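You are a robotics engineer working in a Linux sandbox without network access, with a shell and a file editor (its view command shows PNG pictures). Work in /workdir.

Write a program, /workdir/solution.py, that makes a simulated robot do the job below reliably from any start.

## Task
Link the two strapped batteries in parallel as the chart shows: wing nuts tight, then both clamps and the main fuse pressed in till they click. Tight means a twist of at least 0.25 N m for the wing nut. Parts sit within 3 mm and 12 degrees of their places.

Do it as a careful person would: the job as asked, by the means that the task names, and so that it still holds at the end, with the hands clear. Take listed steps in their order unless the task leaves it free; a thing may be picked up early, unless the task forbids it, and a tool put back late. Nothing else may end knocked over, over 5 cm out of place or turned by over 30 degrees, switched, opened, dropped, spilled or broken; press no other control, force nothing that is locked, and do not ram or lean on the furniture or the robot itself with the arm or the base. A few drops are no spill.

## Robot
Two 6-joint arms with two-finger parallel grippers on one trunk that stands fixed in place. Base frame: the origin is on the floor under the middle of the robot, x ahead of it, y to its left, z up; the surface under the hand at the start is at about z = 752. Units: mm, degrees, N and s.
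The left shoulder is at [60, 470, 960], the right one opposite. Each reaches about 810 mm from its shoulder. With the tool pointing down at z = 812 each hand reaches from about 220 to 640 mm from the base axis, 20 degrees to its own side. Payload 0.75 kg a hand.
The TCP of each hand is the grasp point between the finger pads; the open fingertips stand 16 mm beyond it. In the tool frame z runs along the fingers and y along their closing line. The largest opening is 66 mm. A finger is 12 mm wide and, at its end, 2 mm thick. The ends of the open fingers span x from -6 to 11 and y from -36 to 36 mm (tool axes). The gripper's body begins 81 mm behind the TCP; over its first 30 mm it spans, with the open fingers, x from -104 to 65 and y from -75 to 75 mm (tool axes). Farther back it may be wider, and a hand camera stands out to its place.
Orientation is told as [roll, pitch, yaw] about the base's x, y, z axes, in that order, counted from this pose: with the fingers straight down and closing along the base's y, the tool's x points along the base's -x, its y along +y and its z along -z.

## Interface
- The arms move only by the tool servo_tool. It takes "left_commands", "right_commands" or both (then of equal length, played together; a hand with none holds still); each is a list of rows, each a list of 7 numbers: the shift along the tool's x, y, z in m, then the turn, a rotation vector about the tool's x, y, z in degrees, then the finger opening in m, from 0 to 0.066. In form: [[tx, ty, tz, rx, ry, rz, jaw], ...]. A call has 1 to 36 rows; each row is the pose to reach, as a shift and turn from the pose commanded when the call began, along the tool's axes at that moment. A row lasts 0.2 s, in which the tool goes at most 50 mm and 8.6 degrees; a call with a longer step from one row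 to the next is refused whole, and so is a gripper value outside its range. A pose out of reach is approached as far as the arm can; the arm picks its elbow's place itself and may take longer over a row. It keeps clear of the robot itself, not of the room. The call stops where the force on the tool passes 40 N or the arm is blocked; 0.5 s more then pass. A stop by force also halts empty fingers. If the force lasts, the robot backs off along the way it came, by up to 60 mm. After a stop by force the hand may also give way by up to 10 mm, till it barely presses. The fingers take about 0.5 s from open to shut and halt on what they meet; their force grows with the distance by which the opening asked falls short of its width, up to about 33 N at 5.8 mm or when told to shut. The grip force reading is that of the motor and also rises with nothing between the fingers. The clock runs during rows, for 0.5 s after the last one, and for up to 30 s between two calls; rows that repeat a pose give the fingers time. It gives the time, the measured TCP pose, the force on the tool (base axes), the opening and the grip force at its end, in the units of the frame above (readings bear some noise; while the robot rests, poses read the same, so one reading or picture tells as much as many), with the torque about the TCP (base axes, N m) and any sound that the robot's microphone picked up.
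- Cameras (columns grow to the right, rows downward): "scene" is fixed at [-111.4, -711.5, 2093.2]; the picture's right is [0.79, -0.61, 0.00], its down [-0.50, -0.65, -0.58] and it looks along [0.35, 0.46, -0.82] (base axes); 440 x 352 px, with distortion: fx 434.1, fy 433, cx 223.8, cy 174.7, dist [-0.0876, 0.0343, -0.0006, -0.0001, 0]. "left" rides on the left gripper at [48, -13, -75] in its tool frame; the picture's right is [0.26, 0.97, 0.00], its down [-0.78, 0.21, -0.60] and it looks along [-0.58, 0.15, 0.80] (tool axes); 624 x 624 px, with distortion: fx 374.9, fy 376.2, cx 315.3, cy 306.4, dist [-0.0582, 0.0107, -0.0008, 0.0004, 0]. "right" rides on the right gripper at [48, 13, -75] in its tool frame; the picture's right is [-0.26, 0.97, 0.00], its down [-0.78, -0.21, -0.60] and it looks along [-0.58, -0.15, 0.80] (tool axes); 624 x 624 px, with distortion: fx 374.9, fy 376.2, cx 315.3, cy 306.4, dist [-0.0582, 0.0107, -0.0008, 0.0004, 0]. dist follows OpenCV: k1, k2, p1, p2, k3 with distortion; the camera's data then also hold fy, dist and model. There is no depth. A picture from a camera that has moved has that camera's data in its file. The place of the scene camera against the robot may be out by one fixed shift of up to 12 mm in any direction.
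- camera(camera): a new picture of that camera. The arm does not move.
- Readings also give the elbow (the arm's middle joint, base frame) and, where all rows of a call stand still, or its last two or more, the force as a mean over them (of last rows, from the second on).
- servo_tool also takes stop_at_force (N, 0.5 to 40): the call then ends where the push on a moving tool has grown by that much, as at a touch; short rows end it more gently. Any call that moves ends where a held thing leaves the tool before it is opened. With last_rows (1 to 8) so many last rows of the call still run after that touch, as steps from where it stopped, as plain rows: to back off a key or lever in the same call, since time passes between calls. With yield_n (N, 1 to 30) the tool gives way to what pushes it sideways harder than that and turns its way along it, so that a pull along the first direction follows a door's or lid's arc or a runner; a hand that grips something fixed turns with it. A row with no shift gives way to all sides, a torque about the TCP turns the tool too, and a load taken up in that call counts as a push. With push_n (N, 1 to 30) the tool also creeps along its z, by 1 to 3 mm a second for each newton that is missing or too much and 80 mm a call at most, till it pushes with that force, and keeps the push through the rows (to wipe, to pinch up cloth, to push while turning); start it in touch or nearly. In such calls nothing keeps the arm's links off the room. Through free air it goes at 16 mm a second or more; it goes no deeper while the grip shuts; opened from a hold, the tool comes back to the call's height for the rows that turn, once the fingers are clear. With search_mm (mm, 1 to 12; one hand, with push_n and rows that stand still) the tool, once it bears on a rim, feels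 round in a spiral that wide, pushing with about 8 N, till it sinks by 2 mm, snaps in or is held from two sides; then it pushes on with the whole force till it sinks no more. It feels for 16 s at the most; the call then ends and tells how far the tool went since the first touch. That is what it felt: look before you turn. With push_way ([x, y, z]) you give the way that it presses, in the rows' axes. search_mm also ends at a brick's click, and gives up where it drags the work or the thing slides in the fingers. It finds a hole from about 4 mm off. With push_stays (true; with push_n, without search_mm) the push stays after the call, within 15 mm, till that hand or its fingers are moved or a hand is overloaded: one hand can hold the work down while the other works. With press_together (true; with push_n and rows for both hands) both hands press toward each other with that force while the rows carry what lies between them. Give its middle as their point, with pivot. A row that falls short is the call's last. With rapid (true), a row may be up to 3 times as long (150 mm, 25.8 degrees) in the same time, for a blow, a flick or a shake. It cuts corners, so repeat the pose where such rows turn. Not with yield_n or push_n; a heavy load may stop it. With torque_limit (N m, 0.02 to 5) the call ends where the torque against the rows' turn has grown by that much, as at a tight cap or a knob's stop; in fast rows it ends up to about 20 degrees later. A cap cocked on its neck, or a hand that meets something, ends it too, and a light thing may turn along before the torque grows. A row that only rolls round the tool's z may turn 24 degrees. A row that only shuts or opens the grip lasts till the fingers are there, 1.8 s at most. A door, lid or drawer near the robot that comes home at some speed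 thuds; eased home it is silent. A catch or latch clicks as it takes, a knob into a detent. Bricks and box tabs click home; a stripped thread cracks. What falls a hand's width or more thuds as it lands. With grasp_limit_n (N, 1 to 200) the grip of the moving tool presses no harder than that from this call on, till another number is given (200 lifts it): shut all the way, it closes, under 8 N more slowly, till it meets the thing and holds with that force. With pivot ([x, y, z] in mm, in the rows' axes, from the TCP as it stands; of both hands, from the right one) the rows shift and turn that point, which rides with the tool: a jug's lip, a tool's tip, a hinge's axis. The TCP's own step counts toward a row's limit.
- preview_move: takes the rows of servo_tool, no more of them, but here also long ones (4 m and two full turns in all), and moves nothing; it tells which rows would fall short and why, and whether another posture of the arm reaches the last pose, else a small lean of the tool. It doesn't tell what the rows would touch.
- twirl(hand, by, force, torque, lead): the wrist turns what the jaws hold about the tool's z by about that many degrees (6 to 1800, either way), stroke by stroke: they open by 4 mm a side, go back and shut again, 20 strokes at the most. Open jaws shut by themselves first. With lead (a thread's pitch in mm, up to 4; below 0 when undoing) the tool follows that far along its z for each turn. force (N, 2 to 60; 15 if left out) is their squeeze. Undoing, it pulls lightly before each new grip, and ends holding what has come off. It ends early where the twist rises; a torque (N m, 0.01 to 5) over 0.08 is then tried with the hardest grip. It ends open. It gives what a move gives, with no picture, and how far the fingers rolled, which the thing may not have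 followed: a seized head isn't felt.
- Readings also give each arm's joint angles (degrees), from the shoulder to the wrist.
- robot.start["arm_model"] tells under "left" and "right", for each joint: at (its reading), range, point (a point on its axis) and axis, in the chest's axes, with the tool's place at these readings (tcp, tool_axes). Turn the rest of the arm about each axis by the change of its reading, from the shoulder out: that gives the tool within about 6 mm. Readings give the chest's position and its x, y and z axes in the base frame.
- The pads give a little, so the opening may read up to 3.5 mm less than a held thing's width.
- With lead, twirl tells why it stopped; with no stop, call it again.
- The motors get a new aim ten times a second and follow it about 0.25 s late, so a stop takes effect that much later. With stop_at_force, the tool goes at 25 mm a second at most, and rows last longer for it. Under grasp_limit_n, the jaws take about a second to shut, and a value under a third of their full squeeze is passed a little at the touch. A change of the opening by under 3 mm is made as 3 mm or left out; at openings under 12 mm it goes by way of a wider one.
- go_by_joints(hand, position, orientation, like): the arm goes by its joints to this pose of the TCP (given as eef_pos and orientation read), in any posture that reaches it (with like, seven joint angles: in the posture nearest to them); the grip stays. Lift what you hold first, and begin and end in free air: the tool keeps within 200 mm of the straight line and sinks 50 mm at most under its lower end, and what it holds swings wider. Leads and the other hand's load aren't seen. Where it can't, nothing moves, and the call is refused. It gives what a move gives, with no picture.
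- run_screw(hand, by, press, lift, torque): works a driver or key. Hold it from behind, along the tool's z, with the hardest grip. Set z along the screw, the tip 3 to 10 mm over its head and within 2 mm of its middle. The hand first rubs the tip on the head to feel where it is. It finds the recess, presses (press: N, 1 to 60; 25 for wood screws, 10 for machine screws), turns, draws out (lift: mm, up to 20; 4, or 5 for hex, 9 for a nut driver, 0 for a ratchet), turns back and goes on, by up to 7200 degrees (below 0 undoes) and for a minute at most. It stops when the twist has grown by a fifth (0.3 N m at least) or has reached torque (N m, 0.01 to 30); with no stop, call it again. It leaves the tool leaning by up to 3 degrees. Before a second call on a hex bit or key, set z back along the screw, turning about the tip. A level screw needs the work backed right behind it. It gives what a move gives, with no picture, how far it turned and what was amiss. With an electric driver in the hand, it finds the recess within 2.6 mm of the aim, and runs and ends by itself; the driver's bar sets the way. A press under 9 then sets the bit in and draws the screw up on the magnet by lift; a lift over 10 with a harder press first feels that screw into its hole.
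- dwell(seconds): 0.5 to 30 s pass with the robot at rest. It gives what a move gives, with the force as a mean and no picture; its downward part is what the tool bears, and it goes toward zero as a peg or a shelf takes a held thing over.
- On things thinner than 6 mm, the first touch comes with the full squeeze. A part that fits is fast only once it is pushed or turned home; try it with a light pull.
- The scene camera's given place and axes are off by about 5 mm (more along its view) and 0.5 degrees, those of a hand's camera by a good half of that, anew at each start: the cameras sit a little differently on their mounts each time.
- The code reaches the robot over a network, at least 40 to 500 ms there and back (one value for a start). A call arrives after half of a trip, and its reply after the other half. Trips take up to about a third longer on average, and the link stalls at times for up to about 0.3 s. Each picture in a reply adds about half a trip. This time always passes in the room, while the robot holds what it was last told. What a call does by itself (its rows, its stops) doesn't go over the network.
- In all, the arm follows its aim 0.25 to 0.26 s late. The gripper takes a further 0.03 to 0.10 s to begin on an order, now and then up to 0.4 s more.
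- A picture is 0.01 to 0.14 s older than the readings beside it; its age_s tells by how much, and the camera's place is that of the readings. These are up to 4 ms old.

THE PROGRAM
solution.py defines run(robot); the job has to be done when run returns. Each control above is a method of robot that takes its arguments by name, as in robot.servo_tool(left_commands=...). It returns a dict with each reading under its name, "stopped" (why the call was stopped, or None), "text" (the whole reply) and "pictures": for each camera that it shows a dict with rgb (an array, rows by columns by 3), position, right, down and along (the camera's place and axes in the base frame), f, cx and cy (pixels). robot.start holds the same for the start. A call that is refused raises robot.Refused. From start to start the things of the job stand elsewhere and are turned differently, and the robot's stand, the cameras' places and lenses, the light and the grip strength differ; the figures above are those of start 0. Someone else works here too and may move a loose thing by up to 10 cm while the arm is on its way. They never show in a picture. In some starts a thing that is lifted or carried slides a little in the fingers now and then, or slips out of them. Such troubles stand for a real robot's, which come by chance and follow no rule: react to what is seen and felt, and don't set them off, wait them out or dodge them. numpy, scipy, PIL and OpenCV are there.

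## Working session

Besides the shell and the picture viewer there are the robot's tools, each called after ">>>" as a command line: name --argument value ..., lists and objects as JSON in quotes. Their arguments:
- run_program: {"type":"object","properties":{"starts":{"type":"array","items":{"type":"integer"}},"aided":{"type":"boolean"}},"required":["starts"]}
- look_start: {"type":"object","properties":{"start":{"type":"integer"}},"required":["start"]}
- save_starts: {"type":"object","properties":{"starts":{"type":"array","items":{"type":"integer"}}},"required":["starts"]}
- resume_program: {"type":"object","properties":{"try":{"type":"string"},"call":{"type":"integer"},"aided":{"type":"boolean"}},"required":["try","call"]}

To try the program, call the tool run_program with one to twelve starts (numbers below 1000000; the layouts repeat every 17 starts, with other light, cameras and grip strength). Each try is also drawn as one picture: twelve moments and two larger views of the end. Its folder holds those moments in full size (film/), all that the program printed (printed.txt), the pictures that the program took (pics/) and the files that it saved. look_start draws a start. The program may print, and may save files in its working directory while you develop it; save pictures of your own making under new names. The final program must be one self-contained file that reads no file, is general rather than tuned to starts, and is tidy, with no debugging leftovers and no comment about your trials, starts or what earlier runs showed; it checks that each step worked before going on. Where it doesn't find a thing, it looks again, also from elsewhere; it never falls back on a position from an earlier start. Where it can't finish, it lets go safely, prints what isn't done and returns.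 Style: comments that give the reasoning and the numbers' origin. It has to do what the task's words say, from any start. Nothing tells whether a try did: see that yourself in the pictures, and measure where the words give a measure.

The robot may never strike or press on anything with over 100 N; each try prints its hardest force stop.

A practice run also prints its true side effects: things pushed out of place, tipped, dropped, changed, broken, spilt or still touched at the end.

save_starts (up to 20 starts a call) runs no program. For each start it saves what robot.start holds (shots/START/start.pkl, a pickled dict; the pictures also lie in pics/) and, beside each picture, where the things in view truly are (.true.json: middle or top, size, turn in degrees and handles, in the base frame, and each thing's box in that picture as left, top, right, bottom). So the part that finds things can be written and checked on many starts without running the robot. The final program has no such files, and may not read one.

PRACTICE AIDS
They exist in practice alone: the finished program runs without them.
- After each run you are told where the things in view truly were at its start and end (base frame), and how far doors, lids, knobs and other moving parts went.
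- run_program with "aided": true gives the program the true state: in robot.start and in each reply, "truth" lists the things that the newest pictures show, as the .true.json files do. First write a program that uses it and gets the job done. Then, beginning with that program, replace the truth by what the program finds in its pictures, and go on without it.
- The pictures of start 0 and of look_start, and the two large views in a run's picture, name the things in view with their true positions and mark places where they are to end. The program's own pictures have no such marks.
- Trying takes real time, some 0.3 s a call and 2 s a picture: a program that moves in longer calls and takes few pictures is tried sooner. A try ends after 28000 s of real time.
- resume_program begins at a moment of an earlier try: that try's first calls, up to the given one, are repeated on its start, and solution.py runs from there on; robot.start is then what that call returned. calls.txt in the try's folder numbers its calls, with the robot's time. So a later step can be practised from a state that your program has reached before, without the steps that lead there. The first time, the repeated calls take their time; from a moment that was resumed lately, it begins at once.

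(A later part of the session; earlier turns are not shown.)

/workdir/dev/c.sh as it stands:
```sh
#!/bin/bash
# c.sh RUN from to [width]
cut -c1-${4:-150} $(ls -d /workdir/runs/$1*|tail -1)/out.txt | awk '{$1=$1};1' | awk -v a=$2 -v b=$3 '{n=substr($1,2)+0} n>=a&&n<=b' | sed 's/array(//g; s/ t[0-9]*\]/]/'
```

```bash
cd /workdir; cat src/p6*
```

```text
# ------------------------------------------------------------------ finding and picking

# The corners of the gripper's body (tool frame): the rail, the block opposite the camera, the camera,
# the fingers' roots and the wrist. The points halfway between them stand for its edges.
BODY = np.concatenate([box((-17, 17), (-75, 75), (-75, -98)), box((-105,), (-22, 22), (-98,)),
                       box((-115,), (-22, 22), (-120, -150)), box((55,), (-25, 25), (-73,)),
                       box((65,), (-25, 25), (-83, -110)), box((-28, 28), (-45, 45), (-50,)),
                       box((-35, 35), (-35, 35), (-200,))])
BODY = np.unique((BODY[:, None] + BODY).reshape(-1, 3) / 2, axis=0)

# Boxes to keep the body off (batteries' frame): the table, the batteries, their ridge, the chart, the posts.
OBSTACLES = np.array([[(-900, -900, -400), (900, 900, -TABLE_BELOW_WASHERS)], [(-165, -186, -400), (165, 186, -2)],
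                      [(-40, -186, -400), (40, 186, 11)], [(225, -215, -400), (600, 215, 300)]]
                     + [[(x - 8, y - 8, -400), (x + 8, y + 8, POST_HEIGHT)]
                        for x in (POST_X, -POST_X) for y in (TERMINAL_Y, -TERMINAL_Y)], float)

# The robot keeps its gripper out of this box round the arm's own base (from the shoulder; from preview_move).
ARM_BASE = np.array([[(-200, -150, -400), (122, 150, -60)]], float)

EASY_STRETCH = 580.0        # beyond it the robot's own solver trails the rows
MOST_BEND = JOINT_HIGH[4] - 8
# A way to hold a part: the tool's pose in the part's frame, and how awkward it is for the arm.
Hold = namedtuple("Hold", "tool strain")


EASY, AWKWARD = 2.5, 20.0                               # limits of the strain
PAD = np.array([4.0, 0.0, 12.0])                        # the middle of the pads' lower end


def fingertips(jaw):
    return box(FINGER_TIP_X, np.outer((-1, 1), (jaw / 2, jaw / 2 + 3)).ravel(), (FINGER_TIP_Z,))


def low_hold(point, yaw, tilt, lean=0.0, jaw=12.0):
    """The tool with its pads over a point and their lowest corner just above that point's level."""
    tool = aimed(point, yaw, tilt, lean, PAD)
    return shifted(tool, Z * (point[2] + 0.5 - at(tool, fingertips(jaw))[:, 2].min()))


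def distance_to(boxes, points):
    """The least distance of any point from any box; below zero inside one."""
    beyond = np.maximum(boxes[:, 0] - points[:, None], points[:, None] - boxes[:, 1])
    return (norm(np.maximum(beyond, 0), axis=-1) + np.minimum(beyond.max(-1), 0)).min()


def posture(arm, tool, spin=0.0):
    """The joints for a pose, with the wrist's two rolling joints together as near as may be to a spin."""
    joints = backward(arm.hand, tool)
    joints[5] = spin + wrap(joints[3] + joints[5] - spin) - joints[3]
    return joints


def easiest(holds):
    return min(holds, key=lambda hold: hold.strain)


def bearing(arm, point):
    return heading(point - shoulder(arm.hand))


def backed_off(tool, distance):
    """A pose on the way to a grasp. Mostly back along the fingers, it keeps the part in the picture."""
    return shifted(tool, distance * unit(0.4 * Z - tool[:3, 2]))


TRAVEL_HEIGHT = 85.0        # of the TCP over the washers
CARRY_HEIGHT = 58.0         # likewise, with a small part: just over the terminals, it won't bounce far if it slips
LIFTED = 150.0              # likewise, with a link that hangs 100 mm lower, or for a move that may sink by 50


class Bench:
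    """The two arms at the table: calibration, searching and picking."""

    def __init__(self, robot):
        self.rig = Rig(robot)
        self.left, self.right = self.rig.left, self.rig.right
        self.obstacles = OBSTACLES
        self.sources = {}                # for a hand that holds something, the tool's pose where it took it
        self.views = {}                  # each arm's latest pictures of the table (True) and of the batteries (False)
        self.nearby = {}                 # for each hand, the batteries' pose as it last showed where the hand works
        self.snapped = {}                # for each part that has snapped in, the count of pops till then
        self.retry = False               # whether the present step has been begun before

    @property
    def bank(self):
        return self.rig.calibration.bank()

    @property
    def table(self):
        return self.bank[2, 3] - TABLE_BELOW_WASHERS

    def up_top(self, point):
        return point[2] > self.table + TABLE_BELOW_WASHERS / 2

    def ground(self, point):
        """The point under another, on the table or on the batteries."""
        return np.r_[point[:2], self.bank[2, 3] - 1.5 if self.up_top(point) else self.table]

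    def look(self, arm):
        view = arm.look()
        view.screens.append((BATTERY_BODY, inv(view.camera) @ self.bank, 0.0))
        return view

    # -------------------------------------------------------------- getting about

    def within_reach(self, arm, tool):
        """The pose with no more bend of the wrist than that has, drawn in as far as an easy stretch needs,
        or moved out of the way of the arm's base."""
        joints = backward(arm.hand, tool)
        if joints[4] > MOST_BEND:
            tool = pose(tool[:3, 3], forward(arm.hand, np.r_[joints[:4], MOST_BEND, joints[5]])[:3, :3])
        wrist = at(tool, -Z * WRIST_TO_TCP) - shoulder(arm.hand)
        excess = norm(wrist[:2]) - np.sqrt(EASY_STRETCH ** 2 - wrist[2] ** 2)
        return shifted(tool, X * max(4 - self.base_gap(arm, tool), 0) - way(heading(wrist)) * max(excess, 0))

    def raised(self, arm, tool, height=TRAVEL_HEIGHT):
        return self.within_reach(arm, shifted(tool, Z * max(self.bank[2, 3] + height - tool[2, 3], 0)))

    def gap(self, tool):
        """How far the gripper's body stays from the fixed things."""
        return distance_to(self.obstacles, at(inv(self.bank) @ tool, BODY))

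    def base_gap(self, arm, tool):
        """How far it stays from the arm's base, as the robot reckons it."""
        if tool[0, 3] > 420:
            return 50.0
        return distance_to(ARM_BASE + shoulder(arm.hand), at(self.rig.calibration.read_tool(arm.hand, tool, None), BODY))

    def occupy(self, place, radius, height):
        """Adds a part that now sits at a place on the batteries to the things to keep off."""
        self.obstacles = np.r_[self.obstacles, [place + [(-radius, -radius, 0), (radius, radius, height)]]]

    def rise(self, arm, height, drawing=0.0):
        """Lifts the hand off the work, drawing it back along the fingers by a share of that, and makes sure
        that it got there before it goes on sideways."""
        lift = Z * max(height, 0) - arm.tool[:3, 2] * [1, 1, 0] * np.clip(height, 0, 30) * drawing
        # A stretched arm draws in only once its fingertips are over what stands behind them.
        freed, target = shifted(arm.tool, lift * 14 / max(height, 14)), self.within_reach(arm, shifted(arm.tool, lift))
        for _ in range(4):
            arm.go(*([freed] if arm.tool[2, 3] < freed[2, 3] - 6 else []), target, speed=12)
            if arm.tool[2, 3] > target[2, 3] - 6:
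                return
            note("not risen", change_to(target, arm.tool), arm.force)
            arm.doubt = 1.0
            if norm(arm.force[:2]) > 12 and arm not in self.sources:
                # Friction holds a finger that is pressed against something: give way to the push.
                arm.go(shifted(arm.tool, 6 * unit(arm.force * [1, 1, 0])), jaw=arm.opening - 4, speed=12)
        if arm.tool[2, 3] < target[2, 3] - 0.6 * height - 6:
            raise Trouble(f"the {arm.hand} hand is caught")

    def travel(self, arm, target, jaw=None, speed=36.0, height=TRAVEL_HEIGHT):
        """Goes straight to a pose if the way is open, else up, across and down."""
        way_there = interpolated(arm.aim, target, 15, 8)
        tips = at(inv(self.bank), [at(tool, FINGERTIP) for tool in way_there])
        low = (abs(tips[:, :2]) < OBSTACLES[1, 1, :2] + 40).all(1) & (tips[:, 2] < height - 25)
        over = [self.raised(arm, arm.aim, height), self.raised(arm, target, height)]
        start, end = posture(arm, over[0], arm.joints[3] + arm.joints[5]), posture(arm, over[1])
        if abs((end - start)[[3, 5]].sum()) > 110:
            # The shortest turn might lead past the last joint's end, so the hand turns as the joints would.
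            turns = [(share, forward(arm.hand, start + share * (end - start))[:3, :3]) for share in (1 / 3, 2 / 3)]
            over[1:1] = [self.within_reach(arm, pose(between(*over, share)[:3, 3], turned)) for share, turned in turns]
        if len(over) > 2 or low.any() or min(self.gap(tool) for tool in way_there) < 15:
            self.move(arm, *over, target, jaw=jaw, speed=speed)
        else:
            self.move(arm, target, jaw=jaw, speed=speed)

    def carry(self, arm, held, goal):
        """Takes a held part to a pose, slowly and low."""
        self.travel(arm, self.within_reach(arm, goal @ inv(held)), speed=20, height=CARRY_HEIGHT)

    def move(self, arm, *targets, **options):
        stopped = arm.go(*targets, **options)
        if stopped:
            raise Trouble(f"the {arm.hand} arm was stopped: {stopped}")
        if norm(change_to(arm.tool, targets[-1])) > 35:
            raise Trouble(f"the {arm.hand} arm fell short of a pose")

    def park_pose(self, arm):
        return aimed(np.array([330, 430 * arm.side, 1070.0]))

    def park(self, arm):
        self.nearby.pop(arm.hand, None)
        self.travel(arm, self.park_pose(arm))
        if abs(arm.joints[3]) > 90:
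            self.unwind(arm)

    def unwind(self, arm):
        """Goes to the parking place by the joints, which frees a wrist that has turned over or hit an end."""
        self.rise(arm, self.bank[2, 3] + LIFTED - arm.tool[2, 3])
        parked = self.park_pose(arm)
        self.rig.call("go_by_joints", hand=arm.hand, position=parked[:3, 3].tolist(), orientation=[0, 0, 0],
                      like=np.insert(backward(arm.hand, parked), 2, 0).tolist())
        arm.lose_track()

    def strain(self, arm, tool):
        """How awkward a pose is: 1 is about the most that still works well."""
        joints, reach = posture(arm, tool), stretch(arm.hand, tool)
        gap, base_gap = self.gap(tool), self.base_gap(arm, tool)
        # A wrist that is nearly straight rolls wildly for a small turn, and may turn over.
        excess = np.array([(reach - 555) / 35, (35 - joints[4]) / 20, (joints[4] - 105) / 15, (joints[2] - 145) / 25,
                           (abs(joints[3]) - 70) / 25, (abs(joints[5]) - 135) / 30, (25 - gap) / 20, (15 - base_gap) / 12])
        impossible = reach > FULL_REACH or abs(joints[5]) > JOINT_HIGH[5] - 5 or min(gap, base_gap) < 0
        return (np.maximum(excess, 0) ** 4).sum() + 50 * impossible

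    def low_strain(self, arm, tool, jaw, overhead):
        """The strain of a grasp down on a level, where the open fingers need room too."""
        tips = at(tool, fingertips(jaw))
        return (self.strain(arm, tool) + 50 * (distance_to(self.obstacles, at(inv(self.bank), tips)) < 0)
                + (10 * overhead.taken[overhead.cells(tips)].mean() if overhead else 0))

    def viewing(self, arm, point, distance):
        """An easy pose with a point this far before the fingertips, where they hide nothing."""
        options = [(backed_off(aimed(point, bearing(arm, point) + swing, tilt, 0, FINGERTIP), distance), abs(swing) / 30)
                   for tilt in range(10, 50, 5) for swing in (0, -30, 30)]
        return self.within_reach(arm, min(options, key=lambda one: self.strain(arm, one[0]) + one[1])[0])

    # -------------------------------------------------------------- calibration

    def calibrate(self):
        arms = self.left, self.right
        self.rig.play({arm: arm.rows([self.park_pose(arm)]) for arm in arms})
        for arm in arms:
            self.measure_mount(arm)
            self.first_sight(arm)
            side, learnt = arm.side, 0
            # Widely different turns of the hand tell the joints' errors apart.
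            for place, yaw, tilt, lean in (((-150, 110, 130), -70, 0, 0), ((-170, 90, 90), 50, 15, 0),
                                           ((0, 130, 90), -10, 27, -14), ((-160, 100, 70), -15, 5, 0)):
                tool = aimed(at(self.bank, np.array(place) * [1, side, 1]), yaw * side, tilt, lean * side)
                self.move(arm, self.within_reach(arm, tool))
                view = arm.look()
                learnt += view.learn_bank(view.bank_match()) or view.learn_bank(view.first_bank_match())
            note("calibrated", arm.hand, learnt, self.rig.calibration.state[Calibration.JOINTS[arm.hand]], self.rig.calibration.state[Calibration.MOUNT[arm.hand]], self.bank[:3, 3])
            if learnt < 2:
                raise Trouble(f"the {arm.hand} camera could not be calibrated")
            self.move(arm, self.park_pose(arm))

    def measure_mount(self, arm):
        """Finds the camera's seat from the fingers' outline against the table, at three openings."""
        views = []
        for shift, jaw in (((0, -20, -150), 45), ((-30, -20, -100), 25), ((30, 0, 0), 66)):
            self.move(arm, shifted(self.park_pose(arm), np.array(shift) * [1, arm.side, 1]), jaw=jaw)
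            views.append(arm.look())
        tries = [[view.finger_match(guess) for view in views] for view in views for guess in view.finger_guesses()]
        best = max(tries, key=lambda fits: sum(worth for _, worth in fits))
        note("fingers", [round(found.share, 2) for found, _ in best], sorted({round(sum(w for _, w in fits) / sum(w for _, w in best), 2) for fits in tries})[-4:])
        if max(found.share for found, _ in best) < 0.5:
            raise Trouble(f"the {arm.hand} camera does not show the fingers")
        for view, (found, _) in zip(views, best):
            view.learn_fingers(found)

    def first_sight(self, arm):
        """Looks for the batteries from places along the table's front."""
        for shift in (70, 0, 140, -50):
            self.move(arm, self.within_reach(arm, aimed(np.array([285, self.bank[1, 3] + shift * arm.side, 1115]),
                                                        -20 * arm.side, 12)))
            view = arm.look()
            found = view.first_bank_match()
            note("first", found.share, found.count)
            if found.count > 200 and view.learn_bank(found):
                return
        raise Trouble("the batteries were not found")

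    # -------------------------------------------------------------- searching

    def on_table(self, arm, points):
        """Which points lie on this arm's part of the table, off the batteries and not behind them."""
        x, y, _ = at(inv(self.bank), points).T
        return (((y * arm.side > np.where(x > 200, 260, 186)) | (x < -165) & (y * arm.side > -60))
                & (norm(points[:, :2] - shoulder(arm.hand)[:2], axis=1) < 760) & (points[:, 0] > 150))

    def on_top(self, points, clear=0.0):
        """Which points lie over the batteries, this far clear of the studs."""
< truncated lines 276-280 >
... the table or of the batteries' top, by default from the latest search."""
        views = views or self.views.get((arm, table), [])
        if table:
            return Overhead(views, self.table, lambda points: self.on_table(arm, points))
        return Overhead(views, self.bank[2, 3], lambda points: self.on_top(points, WING_TIP + 4))

    def viewpoints(self, arm):
        """Places to look from, each with whether it is for the table. The open fingers hide two wedges of
        each picture, so they overlap. A part is on the batteries only if it has fallen there."""
        middle = (self.bank[1, 3] + (186 + 660) * arm.side) / 2
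        for x, aside, z, tilt in ((340, -50, 1040, -15), (400, -130, 1030, -15), (340, 40, 1040, -15),
                                  (520, -20, 1000, 0), (520, -110, 1000, 0), (270, -130, 1030, -20)):
            yield self.within_reach(arm, aimed(np.array([x, middle + aside * arm.side, z]), 0, tilt)), True
        for x, y in ((-140, 160), (30, 160), (30, 50), (-140, 50)) if self.retry else ():
            point = at(self.bank, (x, y * arm.side, 115))
            yield self.within_reach(arm, aimed(point, bearing(arm, point))), False

    def scan(self, arm, view, part, table):
        """Fits of a part in a picture of the table or of the batteries' top."""
        def wanted(points):
            # A nut on a stud has been fitted.
            return self.on_table(arm, points) if table else self.on_top(points, 12 * (part is NUT))
        level = self.table + 5 * (part is FUSE) if table else self.bank[2, 3] - 1.5     # the fuse has a rest
        fits = view.scan(part if table else on_dark(part), level, wanted)
        fits = [fit._replace(pose=rested(fit.pose, part.rest)) for fit in fits]
        if self.retry and part.name in TETHERED and max((fit.share for fit in fits), default=0) < 0.55:
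            fits += view.scan(on_dark(part), level + 10, wanted, askew=True)
        note("scan", part.name, [(round(fit.share, 2), fit.pose[:3, 3].round()) for fit in sorted(fits, key=lambda fit: -fit.share)[:3]])
        return [fit for fit in fits if fit.share > 0.4 and not view.reddened(part, fit.pose)]

    def sightings(self, arm, part, choose, limits):
        """Poses at which the part seems to lie, looking from one place after another, in one round for
        each limit of strain."""
        for limit in limits:
            doubtful, blocked, tried = [], [], []
            for viewpoint, table in self.viewpoints(arm):
                self.travel(arm, viewpoint, jaw=66)
                view = self.look(arm)
                self.views[arm, table] = self.views.get((arm, table), [])[-5 if table else -3:] + [view]
                rated = [(choose(fit.pose).strain, fit) for fit in self.scan(arm, view, part, table)]
                for strain, fit in sorted(rated, key=lambda one: one[0] - 4 * one[1].share):
                    if strain >= limit:
                        blocked.append(fit)
                    elif fit.share < 0.52:
                        doubtful.append(fit)
                    elif sum(norm(fit.pose[:3, 3] - place) < 20 for place in tried) < 2:
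                        tried.append(fit.pose[:3, 3])
                        yield fit.pose
            for fit in sorted(doubtful, key=lambda fit: -fit.share)[:3]:
                yield fit.pose
            best = max(blocked, key=lambda fit: fit.share, default=None)
            if part is FUSE and blocked and best.share > 0.55:          # it has rolled up to something
                found = self.move_clear(arm, part, best.pose, 0 * Z, 90)
                yield from [] if found is None else [rested(found, part.rest)]

    def find_again(self, arm, part, found):
        """The part's pose from close by, or None: it may have been moved since it was seen."""
        view, shape = self.look(arm), (on_dark(part) if self.up_top(found[:3, 3]) else part).shape
        fit = view.find(shape, [found], spread(4, 4, 3.5, 1.5, 1.5, 5), 4)
        note("again", part.name, round(fit.share, 2), int(fit.count), change_to(found, fit.pose).round(1))
        if self.retry and fit.share < 0.62:
            askew = view.find_askew(shape, found)
            note("askew", round(askew.share, 2), int(askew.count), change_to(found, askew.pose).round(1))
            if askew.share > max(fit.share + 0.06, 0.48) and askew.count > 30:
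                return askew.pose
        return rested(fit.pose, found) if fit.share > 0.48 and fit.count > 30 else None

    def take(self, arm, part, found, hold):
        """Comes down on a part, shuts the fingers and lifts it. Gives its pose in the tool, or None."""
        self.move(arm, self.within_reach(arm, backed_off(found @ hold, 28)), speed=15)
        fit = self.look(arm).find(part.shape, [found], spread(1.5, 1.5, 1.5, 0.7, 0.7, 2.5))
        note("take", fit.share, fit.count, change_to(found, fit.pose))
        if fit.share < 0.4:
            return None
        grasp = fit.pose @ hold
        self.move(arm, shifted(grasp, Z * 12), grasp, speed=7)
        # Fingertips that already stand on the ground would only be twisted by a correction.
        miss = at(arm.tool, FINGERTIP) - at(grasp, FINGERTIP)
        if arm.force[2] > 10 and miss[2] < 6:
            grasp = shifted(grasp, Z * miss[2])
            arm.ease()
        elif part.name == NUT.name or norm(miss / [2, 2, 3]) > 1:
            arm.settle(grasp, tolerance=1.2, tries=2)
        held = inv(arm.tool) @ fit.pose
        note("at grasp", change_to(grasp, arm.tool), arm.joints, arm.force)
        if norm(change_to(grasp, arm.tool)) < 7:
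            arm.grip(0)
            self.sources[arm] = grasp
            if 5 < arm.opening < part.width + 2 and not arm.go(shifted(arm.aim, Z * 24), speed=8):
                held = self.in_hand(arm, part, self.look(arm), held)
                if held is not None:
                    return held
        note("not taken", arm.opening)
        self.put_back(arm)
        return None

    def in_hand(self, arm, part, view, held):
        """Measures a held part's pose in the tool anew; it may have slid, or swung round between the pads.
        None if it isn't there."""
        swung = [turned_about(held, PAD, Y * angle) for angle in range(-75, 76, 15)]
        for guesses, doubt in (([held], 1.5), ([held], 4.5), (swung, 3)):
            covariance = in_axes(spread(*doubt * np.array([1, 1, 1, 1.5, 3, 1.5])), view.tool[:3, :3])
            fit = view.find(part.shape, [view.tool @ guess for guess in guesses], covariance)
            note("held" if fit.share < 0.6 or norm(change_to(held, inv(view.tool) @ fit.pose)) > 4 else ".", round(fit.share, 2), int(fit.count), change_to(held, inv(view.tool) @ fit.pose), arm.opening)
            if fit.share > 0.5 and fit.count > 25 and arm.opening > 5:
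                view.screens.append((part.shape, inv(view.camera) @ fit.pose, 1.0))
                return inv(view.tool) @ fit.pose
        return None

    def still_held(self, arm, part, view, held):
        held = self.in_hand(arm, part, view, held)
        if held is None:
            raise Trouble(f"the {part.name} slipped out")
        return held

    def pick(self, arm, part, found, choose):
        """Picks up a part from about where it was seen, with the hold that choose(pose) gives.
        Gives its pose in the tool, or None."""
        def approach(hold):
            self.travel(arm, self.within_reach(arm, backed_off(found @ hold.tool, 70)), part.width + part.play)
        for _ in range(3):
            approach(choose(found))
            found = self.find_again(arm, part, found)
            hold = None if found is None else choose(found)
            if hold is None or hold.strain > AWKWARD:
                return None
            if norm(change_to(arm.tool, found @ hold.tool)[3:]) > 15:
                approach(hold)
            held = self.take(arm, part, found, hold.tool)
            if held is not None:
                return held
        return None

    def try_fetch(self, arm, part, choose, limits, found=None):
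        """Picks up a part from where it has been found, or else from wherever it is sighted."""
        for found in chain([] if found is None else [found], self.sightings(arm, part, choose, limits)):
            held = self.pick(arm, part, found, choose)
            if held is not None:
                return held
        return None

    def fetch(self, arm, part, choose, found=None):
        """Finds a part and picks it up. Gives its pose in the tool."""
        held = self.try_fetch(arm, part, choose, (AWKWARD, AWKWARD), found)
        if held is None:
            raise Trouble(f"the {part.name} was not picked up")
        return held

    def free_spots(self, arm):
        """Places on the table that the latest search shows bare, with room for the open fingers."""
        spots = np.array([(x, y * arm.side, self.table) for x in range(300, 521, 44) for y in range(200, 561, 40)])
        spots = spots[self.overhead(arm, True).bare(spots)]
        if not len(spots):
            raise Trouble("there is no room to set a part down")
        return spots

    def move_clear(self, arm, part, found, middle, step, overhead=None):
        """Takes a part that lies too near something, or oddly, in any way that the hand fits (turned in these
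        steps against the part), and lays it in the open. Gives about where it is then, or None."""
        def hold(yaw, tilt):
            tool = low_hold(self.ground(at(found, middle)), heading(found[:3, 0]) + yaw, tilt, 0, 66)
            return Hold(tool, self.low_strain(arm, tool, 66, overhead) + (wrap(yaw, 90) / 30) ** 2 + (tilt / 80) ** 2)
        grasp, strain = easiest(hold(yaw, tilt) for yaw in range(0, 360, step) for tilt in range(-20, 51, 10))
        note("move clear", strain, backward(arm.hand, grasp))
        if strain > AWKWARD:
            return None
        self.travel(arm, self.within_reach(arm, backed_off(grasp, 45)), 66)
        closer = self.find_again(arm, part, found)
        if closer is not None:
            grasp = shifted(grasp, (at(closer, middle) - at(found, middle)) * [1, 1, 0])
        self.move(arm, shifted(grasp, Z * 20), speed=12)
        arm.settle(shifted(grasp, Z * 20), tolerance=1.5)
        arm.go(grasp, speed=7, stop_at_force=15)
        arm.grip(0)
        self.sources[arm] = grasp = arm.tool
        note("blind", arm.opening, arm.force)
        if arm.opening < 2:
            self.let_go(arm, 30)
            return found
        # The spot has to leave the hand room, whichever way the part comes to lie.
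        spot = min(self.free_spots(arm), key=lambda spot: sum(
            self.strain(arm, low_hold(spot, yaw, tilt)) for yaw, tilt in ((0, 30), (0, -20), (70, 0), (-70, 0))))
        point = self.ground(at(found, middle))
        laid = min((turned_about(shifted(grasp, spot - point), spot, Z * yaw) for yaw in range(0, 360, 20)),
                   key=lambda tool: self.strain(arm, tool) + norm(change_to(grasp, tool)[3:]) / 200)
        self.rise(arm, 40, 0.4)
        self.travel(arm, shifted(laid, Z * 40), speed=20, height=CARRY_HEIGHT)
        arm.go(shifted(laid, Z * 2), speed=8, stop_at_force=15)
        self.let_go(arm)
        return laid @ inv(grasp) @ found

    def set_down(self, arm, part, held, spot):
        """Lays a held part on a level, with a light touch, and lets go."""
        self.carry(arm, held, shifted(spot, Z * 38))
        held = self.still_held(arm, part, self.look(arm), held)
        self.move(arm, shifted(spot, Z * 4) @ inv(held), speed=8)
        arm.press(3)
        arm.ease()
        note("laid", change_to(spot, arm.tool @ held), arm.force)
        self.let_go(arm)

    def let_go(self, arm, extra=14.0, height=45.0, drawing=0.4):
        """Opens the fingers and rises."""
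        arm.grip(min(arm.opening + extra, 66))
        self.sources.pop(arm, None)
        self.rise(arm, height, drawing)

    def put_back(self, arm):
        """Lays what a hand still holds where it was taken from, and frees the hand."""
        if arm in self.sources and arm.opening > 5:
            source = self.sources[arm]
            if norm(change_to(arm.tool, source)) > 40:
                self.rise(arm, 25)
                self.travel(arm, self.within_reach(arm, shifted(source, Z * 25)), speed=20)
            arm.go(shifted(source, Z), speed=8, free=False)
            arm.ease()
        self.let_go(arm, drawing=0)

    def lower_onto(self, arm, part, held, goal, locate, rim, rest):
        """Lowers a held part onto its seat, which locate(view) measures. It meets a rim this high over the
        seat if it is a little off, and comes to rest this high if not. Gives the part's pose in the tool
        and the seat's pose."""
        def tool(height):
            return shifted(goal, Z * height) @ inv(held)
        snaps = self.rig.snaps
        self.move(arm, self.within_reach(arm, tool(rim + 11)), speed=12)
        view = self.look(arm)
        held, goal = self.still_held(arm, part, view, held), locate(view)
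        for _ in range(4):
            self.move(arm, tool(rim + 4), speed=6)
            arm.settle(tool(rim + 4), held[:3, 3])
            over_seat = norm(change_to(arm.tool, tool(rim + 4))[:2]) < 7        # a cable may pull the soft arm aside
            for options in ({}, {"search_mm": 5}) if over_seat else ():
                arm.press(8, **options)
                view = self.look(arm)
                held = self.still_held(arm, part, view, held)
                off = at(view.tool, held[:3, 3]) - goal[:3, 3]
                note("lowered", part.name, options, off, turn_of((view.tool @ held @ inv(goal))[:3, :3]), arm.force)
                if self.rig.snaps > snaps or norm(off[:2]) < 3 and off[2] < rest:
                    return held, goal
            arm.ease()
            self.move(arm, tool(rim + 8), speed=8)
            view = self.look(arm)
            held, goal = self.still_held(arm, part, view, held), locate(view)
        raise Trouble(f"the {part.name} would not go onto its seat")

    def near(self, view, point):
        """The batteries' pose as it shows about a point of them. Measured in the same picture as a held
        part, it is free of what the calibration leaves over."""
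        bank = self.nearby.get(view.hand, self.bank)
        for doubt in (1.2, 3.5):
            covariance = carried(spread(doubt, doubt, doubt, 0.3, 0.3, 0.4), bank[:3, 3] - at(bank, point))
            fit = view.find(BATTERIES, [self.bank, pose(at(bank, point) - self.bank[:3, :3] @ point, self.bank[:3, :3])],
                            covariance)
            note("near" if fit.share < 0.5 or norm(at(fit.pose, point) - at(self.bank, point)) > 2.5 else ".", round(fit.share, 2), int(fit.count), at(fit.pose, point) - at(self.bank, point))
            if fit.share > 0.45 and fit.count > 12:
                bank = self.nearby[view.hand] = fit.pose
                break
        return bank
```

```bash
cd /workdir; cat src/p5*
```

```text
# ------------------------------------------------------------------ moving the arms

class Trouble(Exception):
    """A step didn't work out."""


def read_pose(reply, hand):
    rotation = Rotation.from_euler("xyz", reply[hand + "_orientation"], degrees=True).as_matrix()
    return pose(reply[hand + "_eef_pos"], rotation @ DOWN)


def between(start, end, fraction):
    return nudged(start, fraction * change_to(start, end))


def interpolated(start, end, shift, spin):
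    """Poses from after start up to end, in equal steps of at most shift mm and spin degrees."""
    change = change_to(start, end)
    count = int(np.ceil(max(1, norm(change[:3]) / shift, norm(change[3:]) / spin) - 1e-6))
    return [between(start, end, k / count) for k in range(1, count + 1)]


# The joints are springs with dry friction. Each comes to rest short of its command by its dead band
# and sags under the weight beyond it; both were fitted to the readings of small free moves (degrees).
DEAD_BAND = np.array([0.38, 0.68, 0.34, 0.12, 0.06, 0.3])
STIFFNESS = np.array([1.4, 8.2, 8.2, 1.4, 1.4, 0.4])    # N m a degree, from pushes against fixed things
FINGERTIP = np.array([5.0, 0.0, FINGER_TIP_Z])


def sag(joints):
    q = np.radians(joints)
    upper, lower = _about_y(q[1]), _about_y(q[1] + q[2])
    hand = 0.085 * (lower @ _about_z(q[3]) @ _about_y(q[4]))[:, 2]
    fore = 0.45 * lower[0, 2] + hand[0]
    roll = np.cross(lower[:, 2], hand)[2]
    pitch = np.cross(lower @ _about_z(q[3]) @ Y, hand)[2]
    return np.array([0, -1.65 * (0.002 * (upper @ UPPER_ARM)[0] + fore), -1.6 * fore, 10 * roll, 10 * pitch, 0])


def dead_band(step):
    """After a fast step the arm's swing carries the first joint over more than half of its dead band."""
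    return DEAD_BAND * np.r_[1 - 0.3 * min(abs(step[0]), 2), np.ones(5)]


def by_wrist(hand, tool, joints, point, place):
    """The pose that brings a point of the tool to a place with the two shoulder joints at rest.
    They have the widest dead bands, so small or quick moves are best made without them."""
    level = tool[:3, 1]

    def miss(q):
        moved = forward(hand, np.r_[joints[:2], q])
        return np.r_[at(moved, point) - place, 100 * moved[:3, 0] @ level]
    joints = backward(hand, tool, joints)
    q = joints[2:].copy()
    for _ in range(5):
        now = miss(q)
        slope = np.array([miss(q + step) - now for step in 0.01 * np.eye(4)]).T / 0.01
        q -= np.linalg.solve(slope.T @ slope + 1e-3 * np.eye(4), slope.T @ now)
    return forward(hand, np.r_[joints[:2], q])


# One row: the pose that is wanted (true), the pose that is commanded for it, and the opening.
Row = namedtuple("Row", "aim command jaw")


class Rig:
    """The robot with its latest readings and its calibration."""

    def __init__(self, robot):
        self.robot = robot
        self.reply = robot.start
        self.snaps = self.pops = 0       # how often something has been heard to snap in, and to come off
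        self.calibration = Calibration({
            hand: inv(read_pose(robot.start, hand)) @ camera_pose(robot.start["pictures"][hand]) for hand in HANDS})
        self.left, self.right = Arm(self, "left"), Arm(self, "right")

    def call(self, name, **arguments):
        try:
            self.reply = getattr(self.robot, name)(**arguments)
        except self.robot.Refused as refusal:
            raise Trouble(f"the robot refused a move: {refusal}") from refusal
        self.listen(self.reply)
        return self.reply

    def listen(self, reply):
        sounds = [line for line in reply["text"].splitlines() if "heard" in line]
        self.snaps += any("snap" in line or "click" in line for line in sounds)
        self.pops += any("pop" in line for line in sounds)

    def play(self, paths, free=True, **options):
        """Sends {arm: rows} in calls of up to 36 rows. Gives why it stopped, or None.
        A free move touches nothing, so that its miss tells where the command really is."""
        length = max(len(rows) for rows in paths.values())
        paths = {arm: rows + rows[-1:] * (length - len(rows)) for arm, rows in paths.items()}
        before = {arm: arm.solve(arm.read) for arm in paths}
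        for first in range(0, length, 36):
            parts = {arm: rows[first:first + 36] for arm, rows in paths.items()}
            commands = {arm.hand + "_commands": [arm.numbers(row) for row in rows] for arm, rows in parts.items()}
            stopped = self.call("servo_tool", **commands, **options)["stopped"]
            lost = [arm for arm in paths if stopped or f"{arm.hand} hand out of reach" in self.reply["text"]]
            for arm, rows in parts.items():
                arm.aim, arm.commanded, arm.jaw = rows[-1]
            if lost:
                break
        for arm, rows in paths.items():
            if arm in lost:
                arm.lose_track()
            elif free and arm.force[2] < 7:             # friction alone reads up to 5 N upward
                arm.keep_track(before[arm], rows[:first + 36])
        return stopped


class Arm:
    """One arm. Poses are true ones (calibrated), apart from read and commanded, which are the motors'."""

    def __init__(self, rig, hand):
        self.rig, self.hand, self.side = rig, hand, SIDE[hand]
        self.jaw = min(self.opening, 66.0)
        self.lose_track()
        self.commanded[:3, :3] = DOWN           # the arms begin with the fingers told to point straight down

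    @property
    def read(self):
        return read_pose(self.rig.reply, self.hand)

    @property
    def joints(self):
        return np.delete(np.array(self.rig.reply[self.hand + "_joint angles"], float), 2)

    @property
    def opening(self):
        return self.rig.reply[self.hand + "_gripper_width"]

    @property
    def force(self):
        return np.array(self.rig.reply[self.hand + "_contact_force"], float)

    @property
    def torque(self):
        return np.array(self.rig.reply[self.hand + "_ft_torque"], float)

    @property
    def tool(self):
        return self.rig.calibration.true_tool(self.hand, self.read, self.joints)

    @property
    def last(self):
        return Row(self.aim, self.commanded, self.jaw)

    def solve(self, tool):
        return backward(self.hand, tool, self.joints)

    def look(self):
        # The soft arm swings on after a move, and a picture is older than the pose that comes with it.
        self.rig.call("dwell", seconds=0.5)
        reply = self.rig.robot.camera(camera=self.hand)
        self.rig.listen(reply)
        return View(reply["pictures"][self.hand], self.rig.calibration, self.hand, self.joints, self.opening)

    def numbers(self, row):
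        step = inv(self.commanded) @ row.command
        return [float(v) for v in (*step[:3, 3] / 1000, *turn_of(step[:3, :3]), np.clip(row.jaw, 0, 66) / 1000)]

    def rest(self, command, like):
        """Where the joints would come to rest under a command, if they had no friction."""
        joints = backward(self.hand, command, like)
        return joints - sag(joints)

    def lose_track(self):
        """Rows count from the commanded pose, which no reading gives; after a stop it has to be guessed."""
        joints = self.solve(self.read)
        self.aim, self.commanded, self.doubt = self.tool, forward(self.hand, joints + sag(joints)), 1.0

    def keep_track(self, joints, rows):
        """Corrects the guess of the commanded pose by how far the joints ended from where they should."""
        for row in rows:
            rest = self.rest(row.command, joints)
            band = dead_band(rest - joints)
            joints = np.clip(joints, rest - band, rest + band)
        miss = np.clip(joints - backward(self.hand, self.read, joints), -3 * self.doubt, 3 * self.doubt)
        command = backward(self.hand, self.commanded, joints)
        self.commanded = (forward(self.hand, command - self.doubt * miss) @ inv(forward(self.hand, command))
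                          @ self.commanded)
        self.doubt = max(0.4, 0.75 * self.doubt)

    def rows(self, targets, jaw=None, speed=36.0, spin=7.5):
        """Rows from the present aim through these poses, of about speed mm and spin degrees each, led by
        the joints' sag and friction."""
        rows, last = [], self.last
        jaw = last.jaw if jaw is None else jaw
        joints = self.solve(self.read)
        lead = np.clip((self.rest(last.command, joints) - joints) / DEAD_BAND, -1, 1)
        for target in targets:
            for aim in interpolated(last.aim, target, speed, spin):
                step = backward(self.hand, self.rig.calibration.read_tool(self.hand, aim, joints), joints) - joints
                # A step of under 0.1 degrees is lost in the scatter of the friction: the lead changes gradually.
                joints, lead = joints + step, np.clip(lead + step / 0.05, -1, 1)
                command = forward(self.hand, joints + sag(joints) + lead * dead_band(step))
                rows += [Row(aim, part, jaw) for part in interpolated(last.command, command, 49.0, 8.4)]
                last = rows[-1]
        return rows

    def go(self, *targets, jaw=None, speed=36.0, spin=7.5, **options):
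        return self.rig.play({self: self.rows(targets, jaw, speed, spin)}, **options)

    def settle(self, target, point=FINGERTIP, tolerance=0.7, tries=3):
        """Corrects what is left of the miss of a point of the tool after a free move to the target."""
        place = at(target, point)
        for _ in range(tries):
            miss = norm(place - at(self.tool, point))
            if miss < tolerance:
                break
            self.go(target if miss > 3.5 else by_wrist(self.hand, self.tool, self.joints, point, place))
        self.aim = shifted(self.tool, place - at(self.tool, point))

    def grip(self, jaw, **options):
        return self.rig.play({self: [self.last._replace(jaw=jaw)]}, free=False, **options)

    def roll(self, base, start, end, jaw, step=23.5, **options):
        """Turns the last joint alone, between two angles that count from a row."""
        spins = [upright(0 * Z, angle) for angle in np.linspace(start, end, int(abs(end - start) / step) + 2)[1:]]
        rows = [Row(base.aim @ spin, base.command @ spin, jaw) for spin in spins]
        return self.rig.play({self: rows}, free=False, **options)

    def press(self, force, along=-Z, **options):
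        """Presses for two seconds and keeps the pressure."""
        self.rig.play({self: [self.last] * 10}, free=False, push_n=force,
                      push_way=[float(v) for v in along @ self.commanded[:3, :3]], **options)
        self.lose_track()

    def ease(self, axes=(1, 1, 1)):
        """Takes the pressure off along these axes. After a press the command lies centimetres from the hand,
        which would spring there as the fingers open; how far follows from the force and the joints' stiffness."""
        for _ in range(6):
            force, joints = self.force * axes, self.solve(self.read)
            if norm(force) < 3:
                break
            tips = np.array([forward(self.hand, joints + step)[:3, 3] for step in np.r_[np.eye(6), np.zeros((1, 6))]])
            levers = tips[:6] - tips[6]                                     # mm a degree
            shift = (np.degrees(levers) @ force / 1000 / STIFFNESS) @ levers
            # A hand that can't turn is stiffer than this, so each step goes only part of the way.
            eased = shifted(self.commanded, 0.6 * shift / max(1, norm(shift) / 25))
            self.rig.play({self: [Row(self.aim, eased, self.jaw)]}, free=False)
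            note(".", "ease", force, shift, self.force, self.tool[:3, 3])
        self.lose_track()
```

```bash
cd /workdir; dev/c.sh 054_start137 566 580 200; echo; dev/c.sh 054_start138 584 600 200; echo; dev/c.sh 054_start144 535 546 200; echo; dev/c.sh 054_start141 452 462 200; echo;  dev/c.sh 054_start145 533 544 200
```

```text
[566] again wing nut 0.33 53 [-7.9 -5.9 -3.7 -1.5 -0.4 7.1]
[566] askew 0.72 129 [-22.9 -6.3 9.4 -0.5 -1.2 5.6]
[569] take 0.72 130.04 [-0.64 -0.16 0.49 -0.01 0.17 -0.63]
[571] at grasp [ 0.68 -0.55 0.61 0.41 -0.25 -0.2 ] [ 40.5 43. 52. -21.2 48.7 28.5] [-1. -0.4 1. ]
[575] held 0.76 116 [-1.64 -0.17 5.07 -1.54 -1.05 -0.33] 36.9
[576] < servo_tool stopped in row 3 (right hand): the held thing left the tool; the commanded pose is now the measured one
[576] Trouble with nut 1 right: the right arm was stopped: stopped in row 3 (right hand): the held thing left the tool; the commanded pose is now the measured one.
[580] RESULT nut 1 right FAILED [(0, -234, 747, -48.0, 118), (-33, 263, 751, -30.0, 0), (-20, 420, 751, -19.0, 0)] 38

[585] take 0.68 123.2 [-1.16 1.29 1.31 -0.19 -0.04 -1.41]
[587] at grasp [-0.42 -0.09 -0.39 0.12 -0.19 0.14] [ 36.3 46.9 47. 18.1 40.9 -19.3] [-3.5 2.2 0.8]
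[592] < servo_tool stopped in row 3 (left hand): the force on the tool passed its limit at 40 N (the readings are from after the stop); the commanded pose is now the measured one
[592] Trouble with nut 1 left: the left arm was stopped: stopped in row 3 (left hand): the force on the tool passed its limit at 40 N (the readings are from after the stop); the commanded pose i

[536] take 0.72 125.22 [-0.19 -0.19 0.33 -0.15 -0.17 -0.65]
[538] at grasp [-0.42 -0.1 0.64 0.03 -0.07 0.21] [ 46.8 50.9 44.4 -27.5 33.9 30.9] [-5.4 -6.4 0.2]
[542] held 0.68 97 [-1.12 0.38 3.37 -1.48 -2.36 -0.07] 36.7
[543] < servo_tool stopped in row 3 (right hand): the force on the tool passed its limit at 40 N (the readings are from after the stop); the commanded pose is now the measured one
[543] Trouble with nut 1 right: the right arm was stopped: stopped in row 3 (right hand): the force on the tool passed its limit at 40 N (the readings are from after the stop); the commanded pose

[452] take 0.73 132.93 [-0.53 -0.6 0.85 -0.01 -0.25 -0.56]
[454] at grasp [ 0.27 -0.36 -0.25 0.1 -0.19 -0.14] [ 45. 40.4 56.3 -16. 47.2 29.9] [-0.1 -1.1 1.7]
[458] held 0.74 113 [-0.1 -0.17 3.82 -0.5 -1.96 -0.28] 36.9
[459] < servo_tool stopped in row 3 (right hand): the held thing left the tool; the commanded pose is now the measured one
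[459] Trouble with nut 1 right: the right arm was stopped: stopped in row 3 (right hand): the held thing left the tool; the commanded pose is now the measured one.

[533] take 0.7 125.82 [-1.43 0.14 1.26 -0.09 -0.26 -0.42]
[536] at grasp [ 0.23 0.46 1.22 -0.03 0.43 0.34] [ 46.8 41.3 54.4 -19.7 47.6 28.2] [-5.1 -5.1 -0.9]
[541] < servo_tool stopped in row 3 (right hand): the force on the tool passed its limit at 40 N (the readings are from after the stop); the commanded pose is now the measured one
[541] Trouble with nut 2 right: the right arm was stopped: stopped in row 3 (right hand): the force on the tool passed its limit at 40 N (the readings are from after the stop); the commanded pos
```

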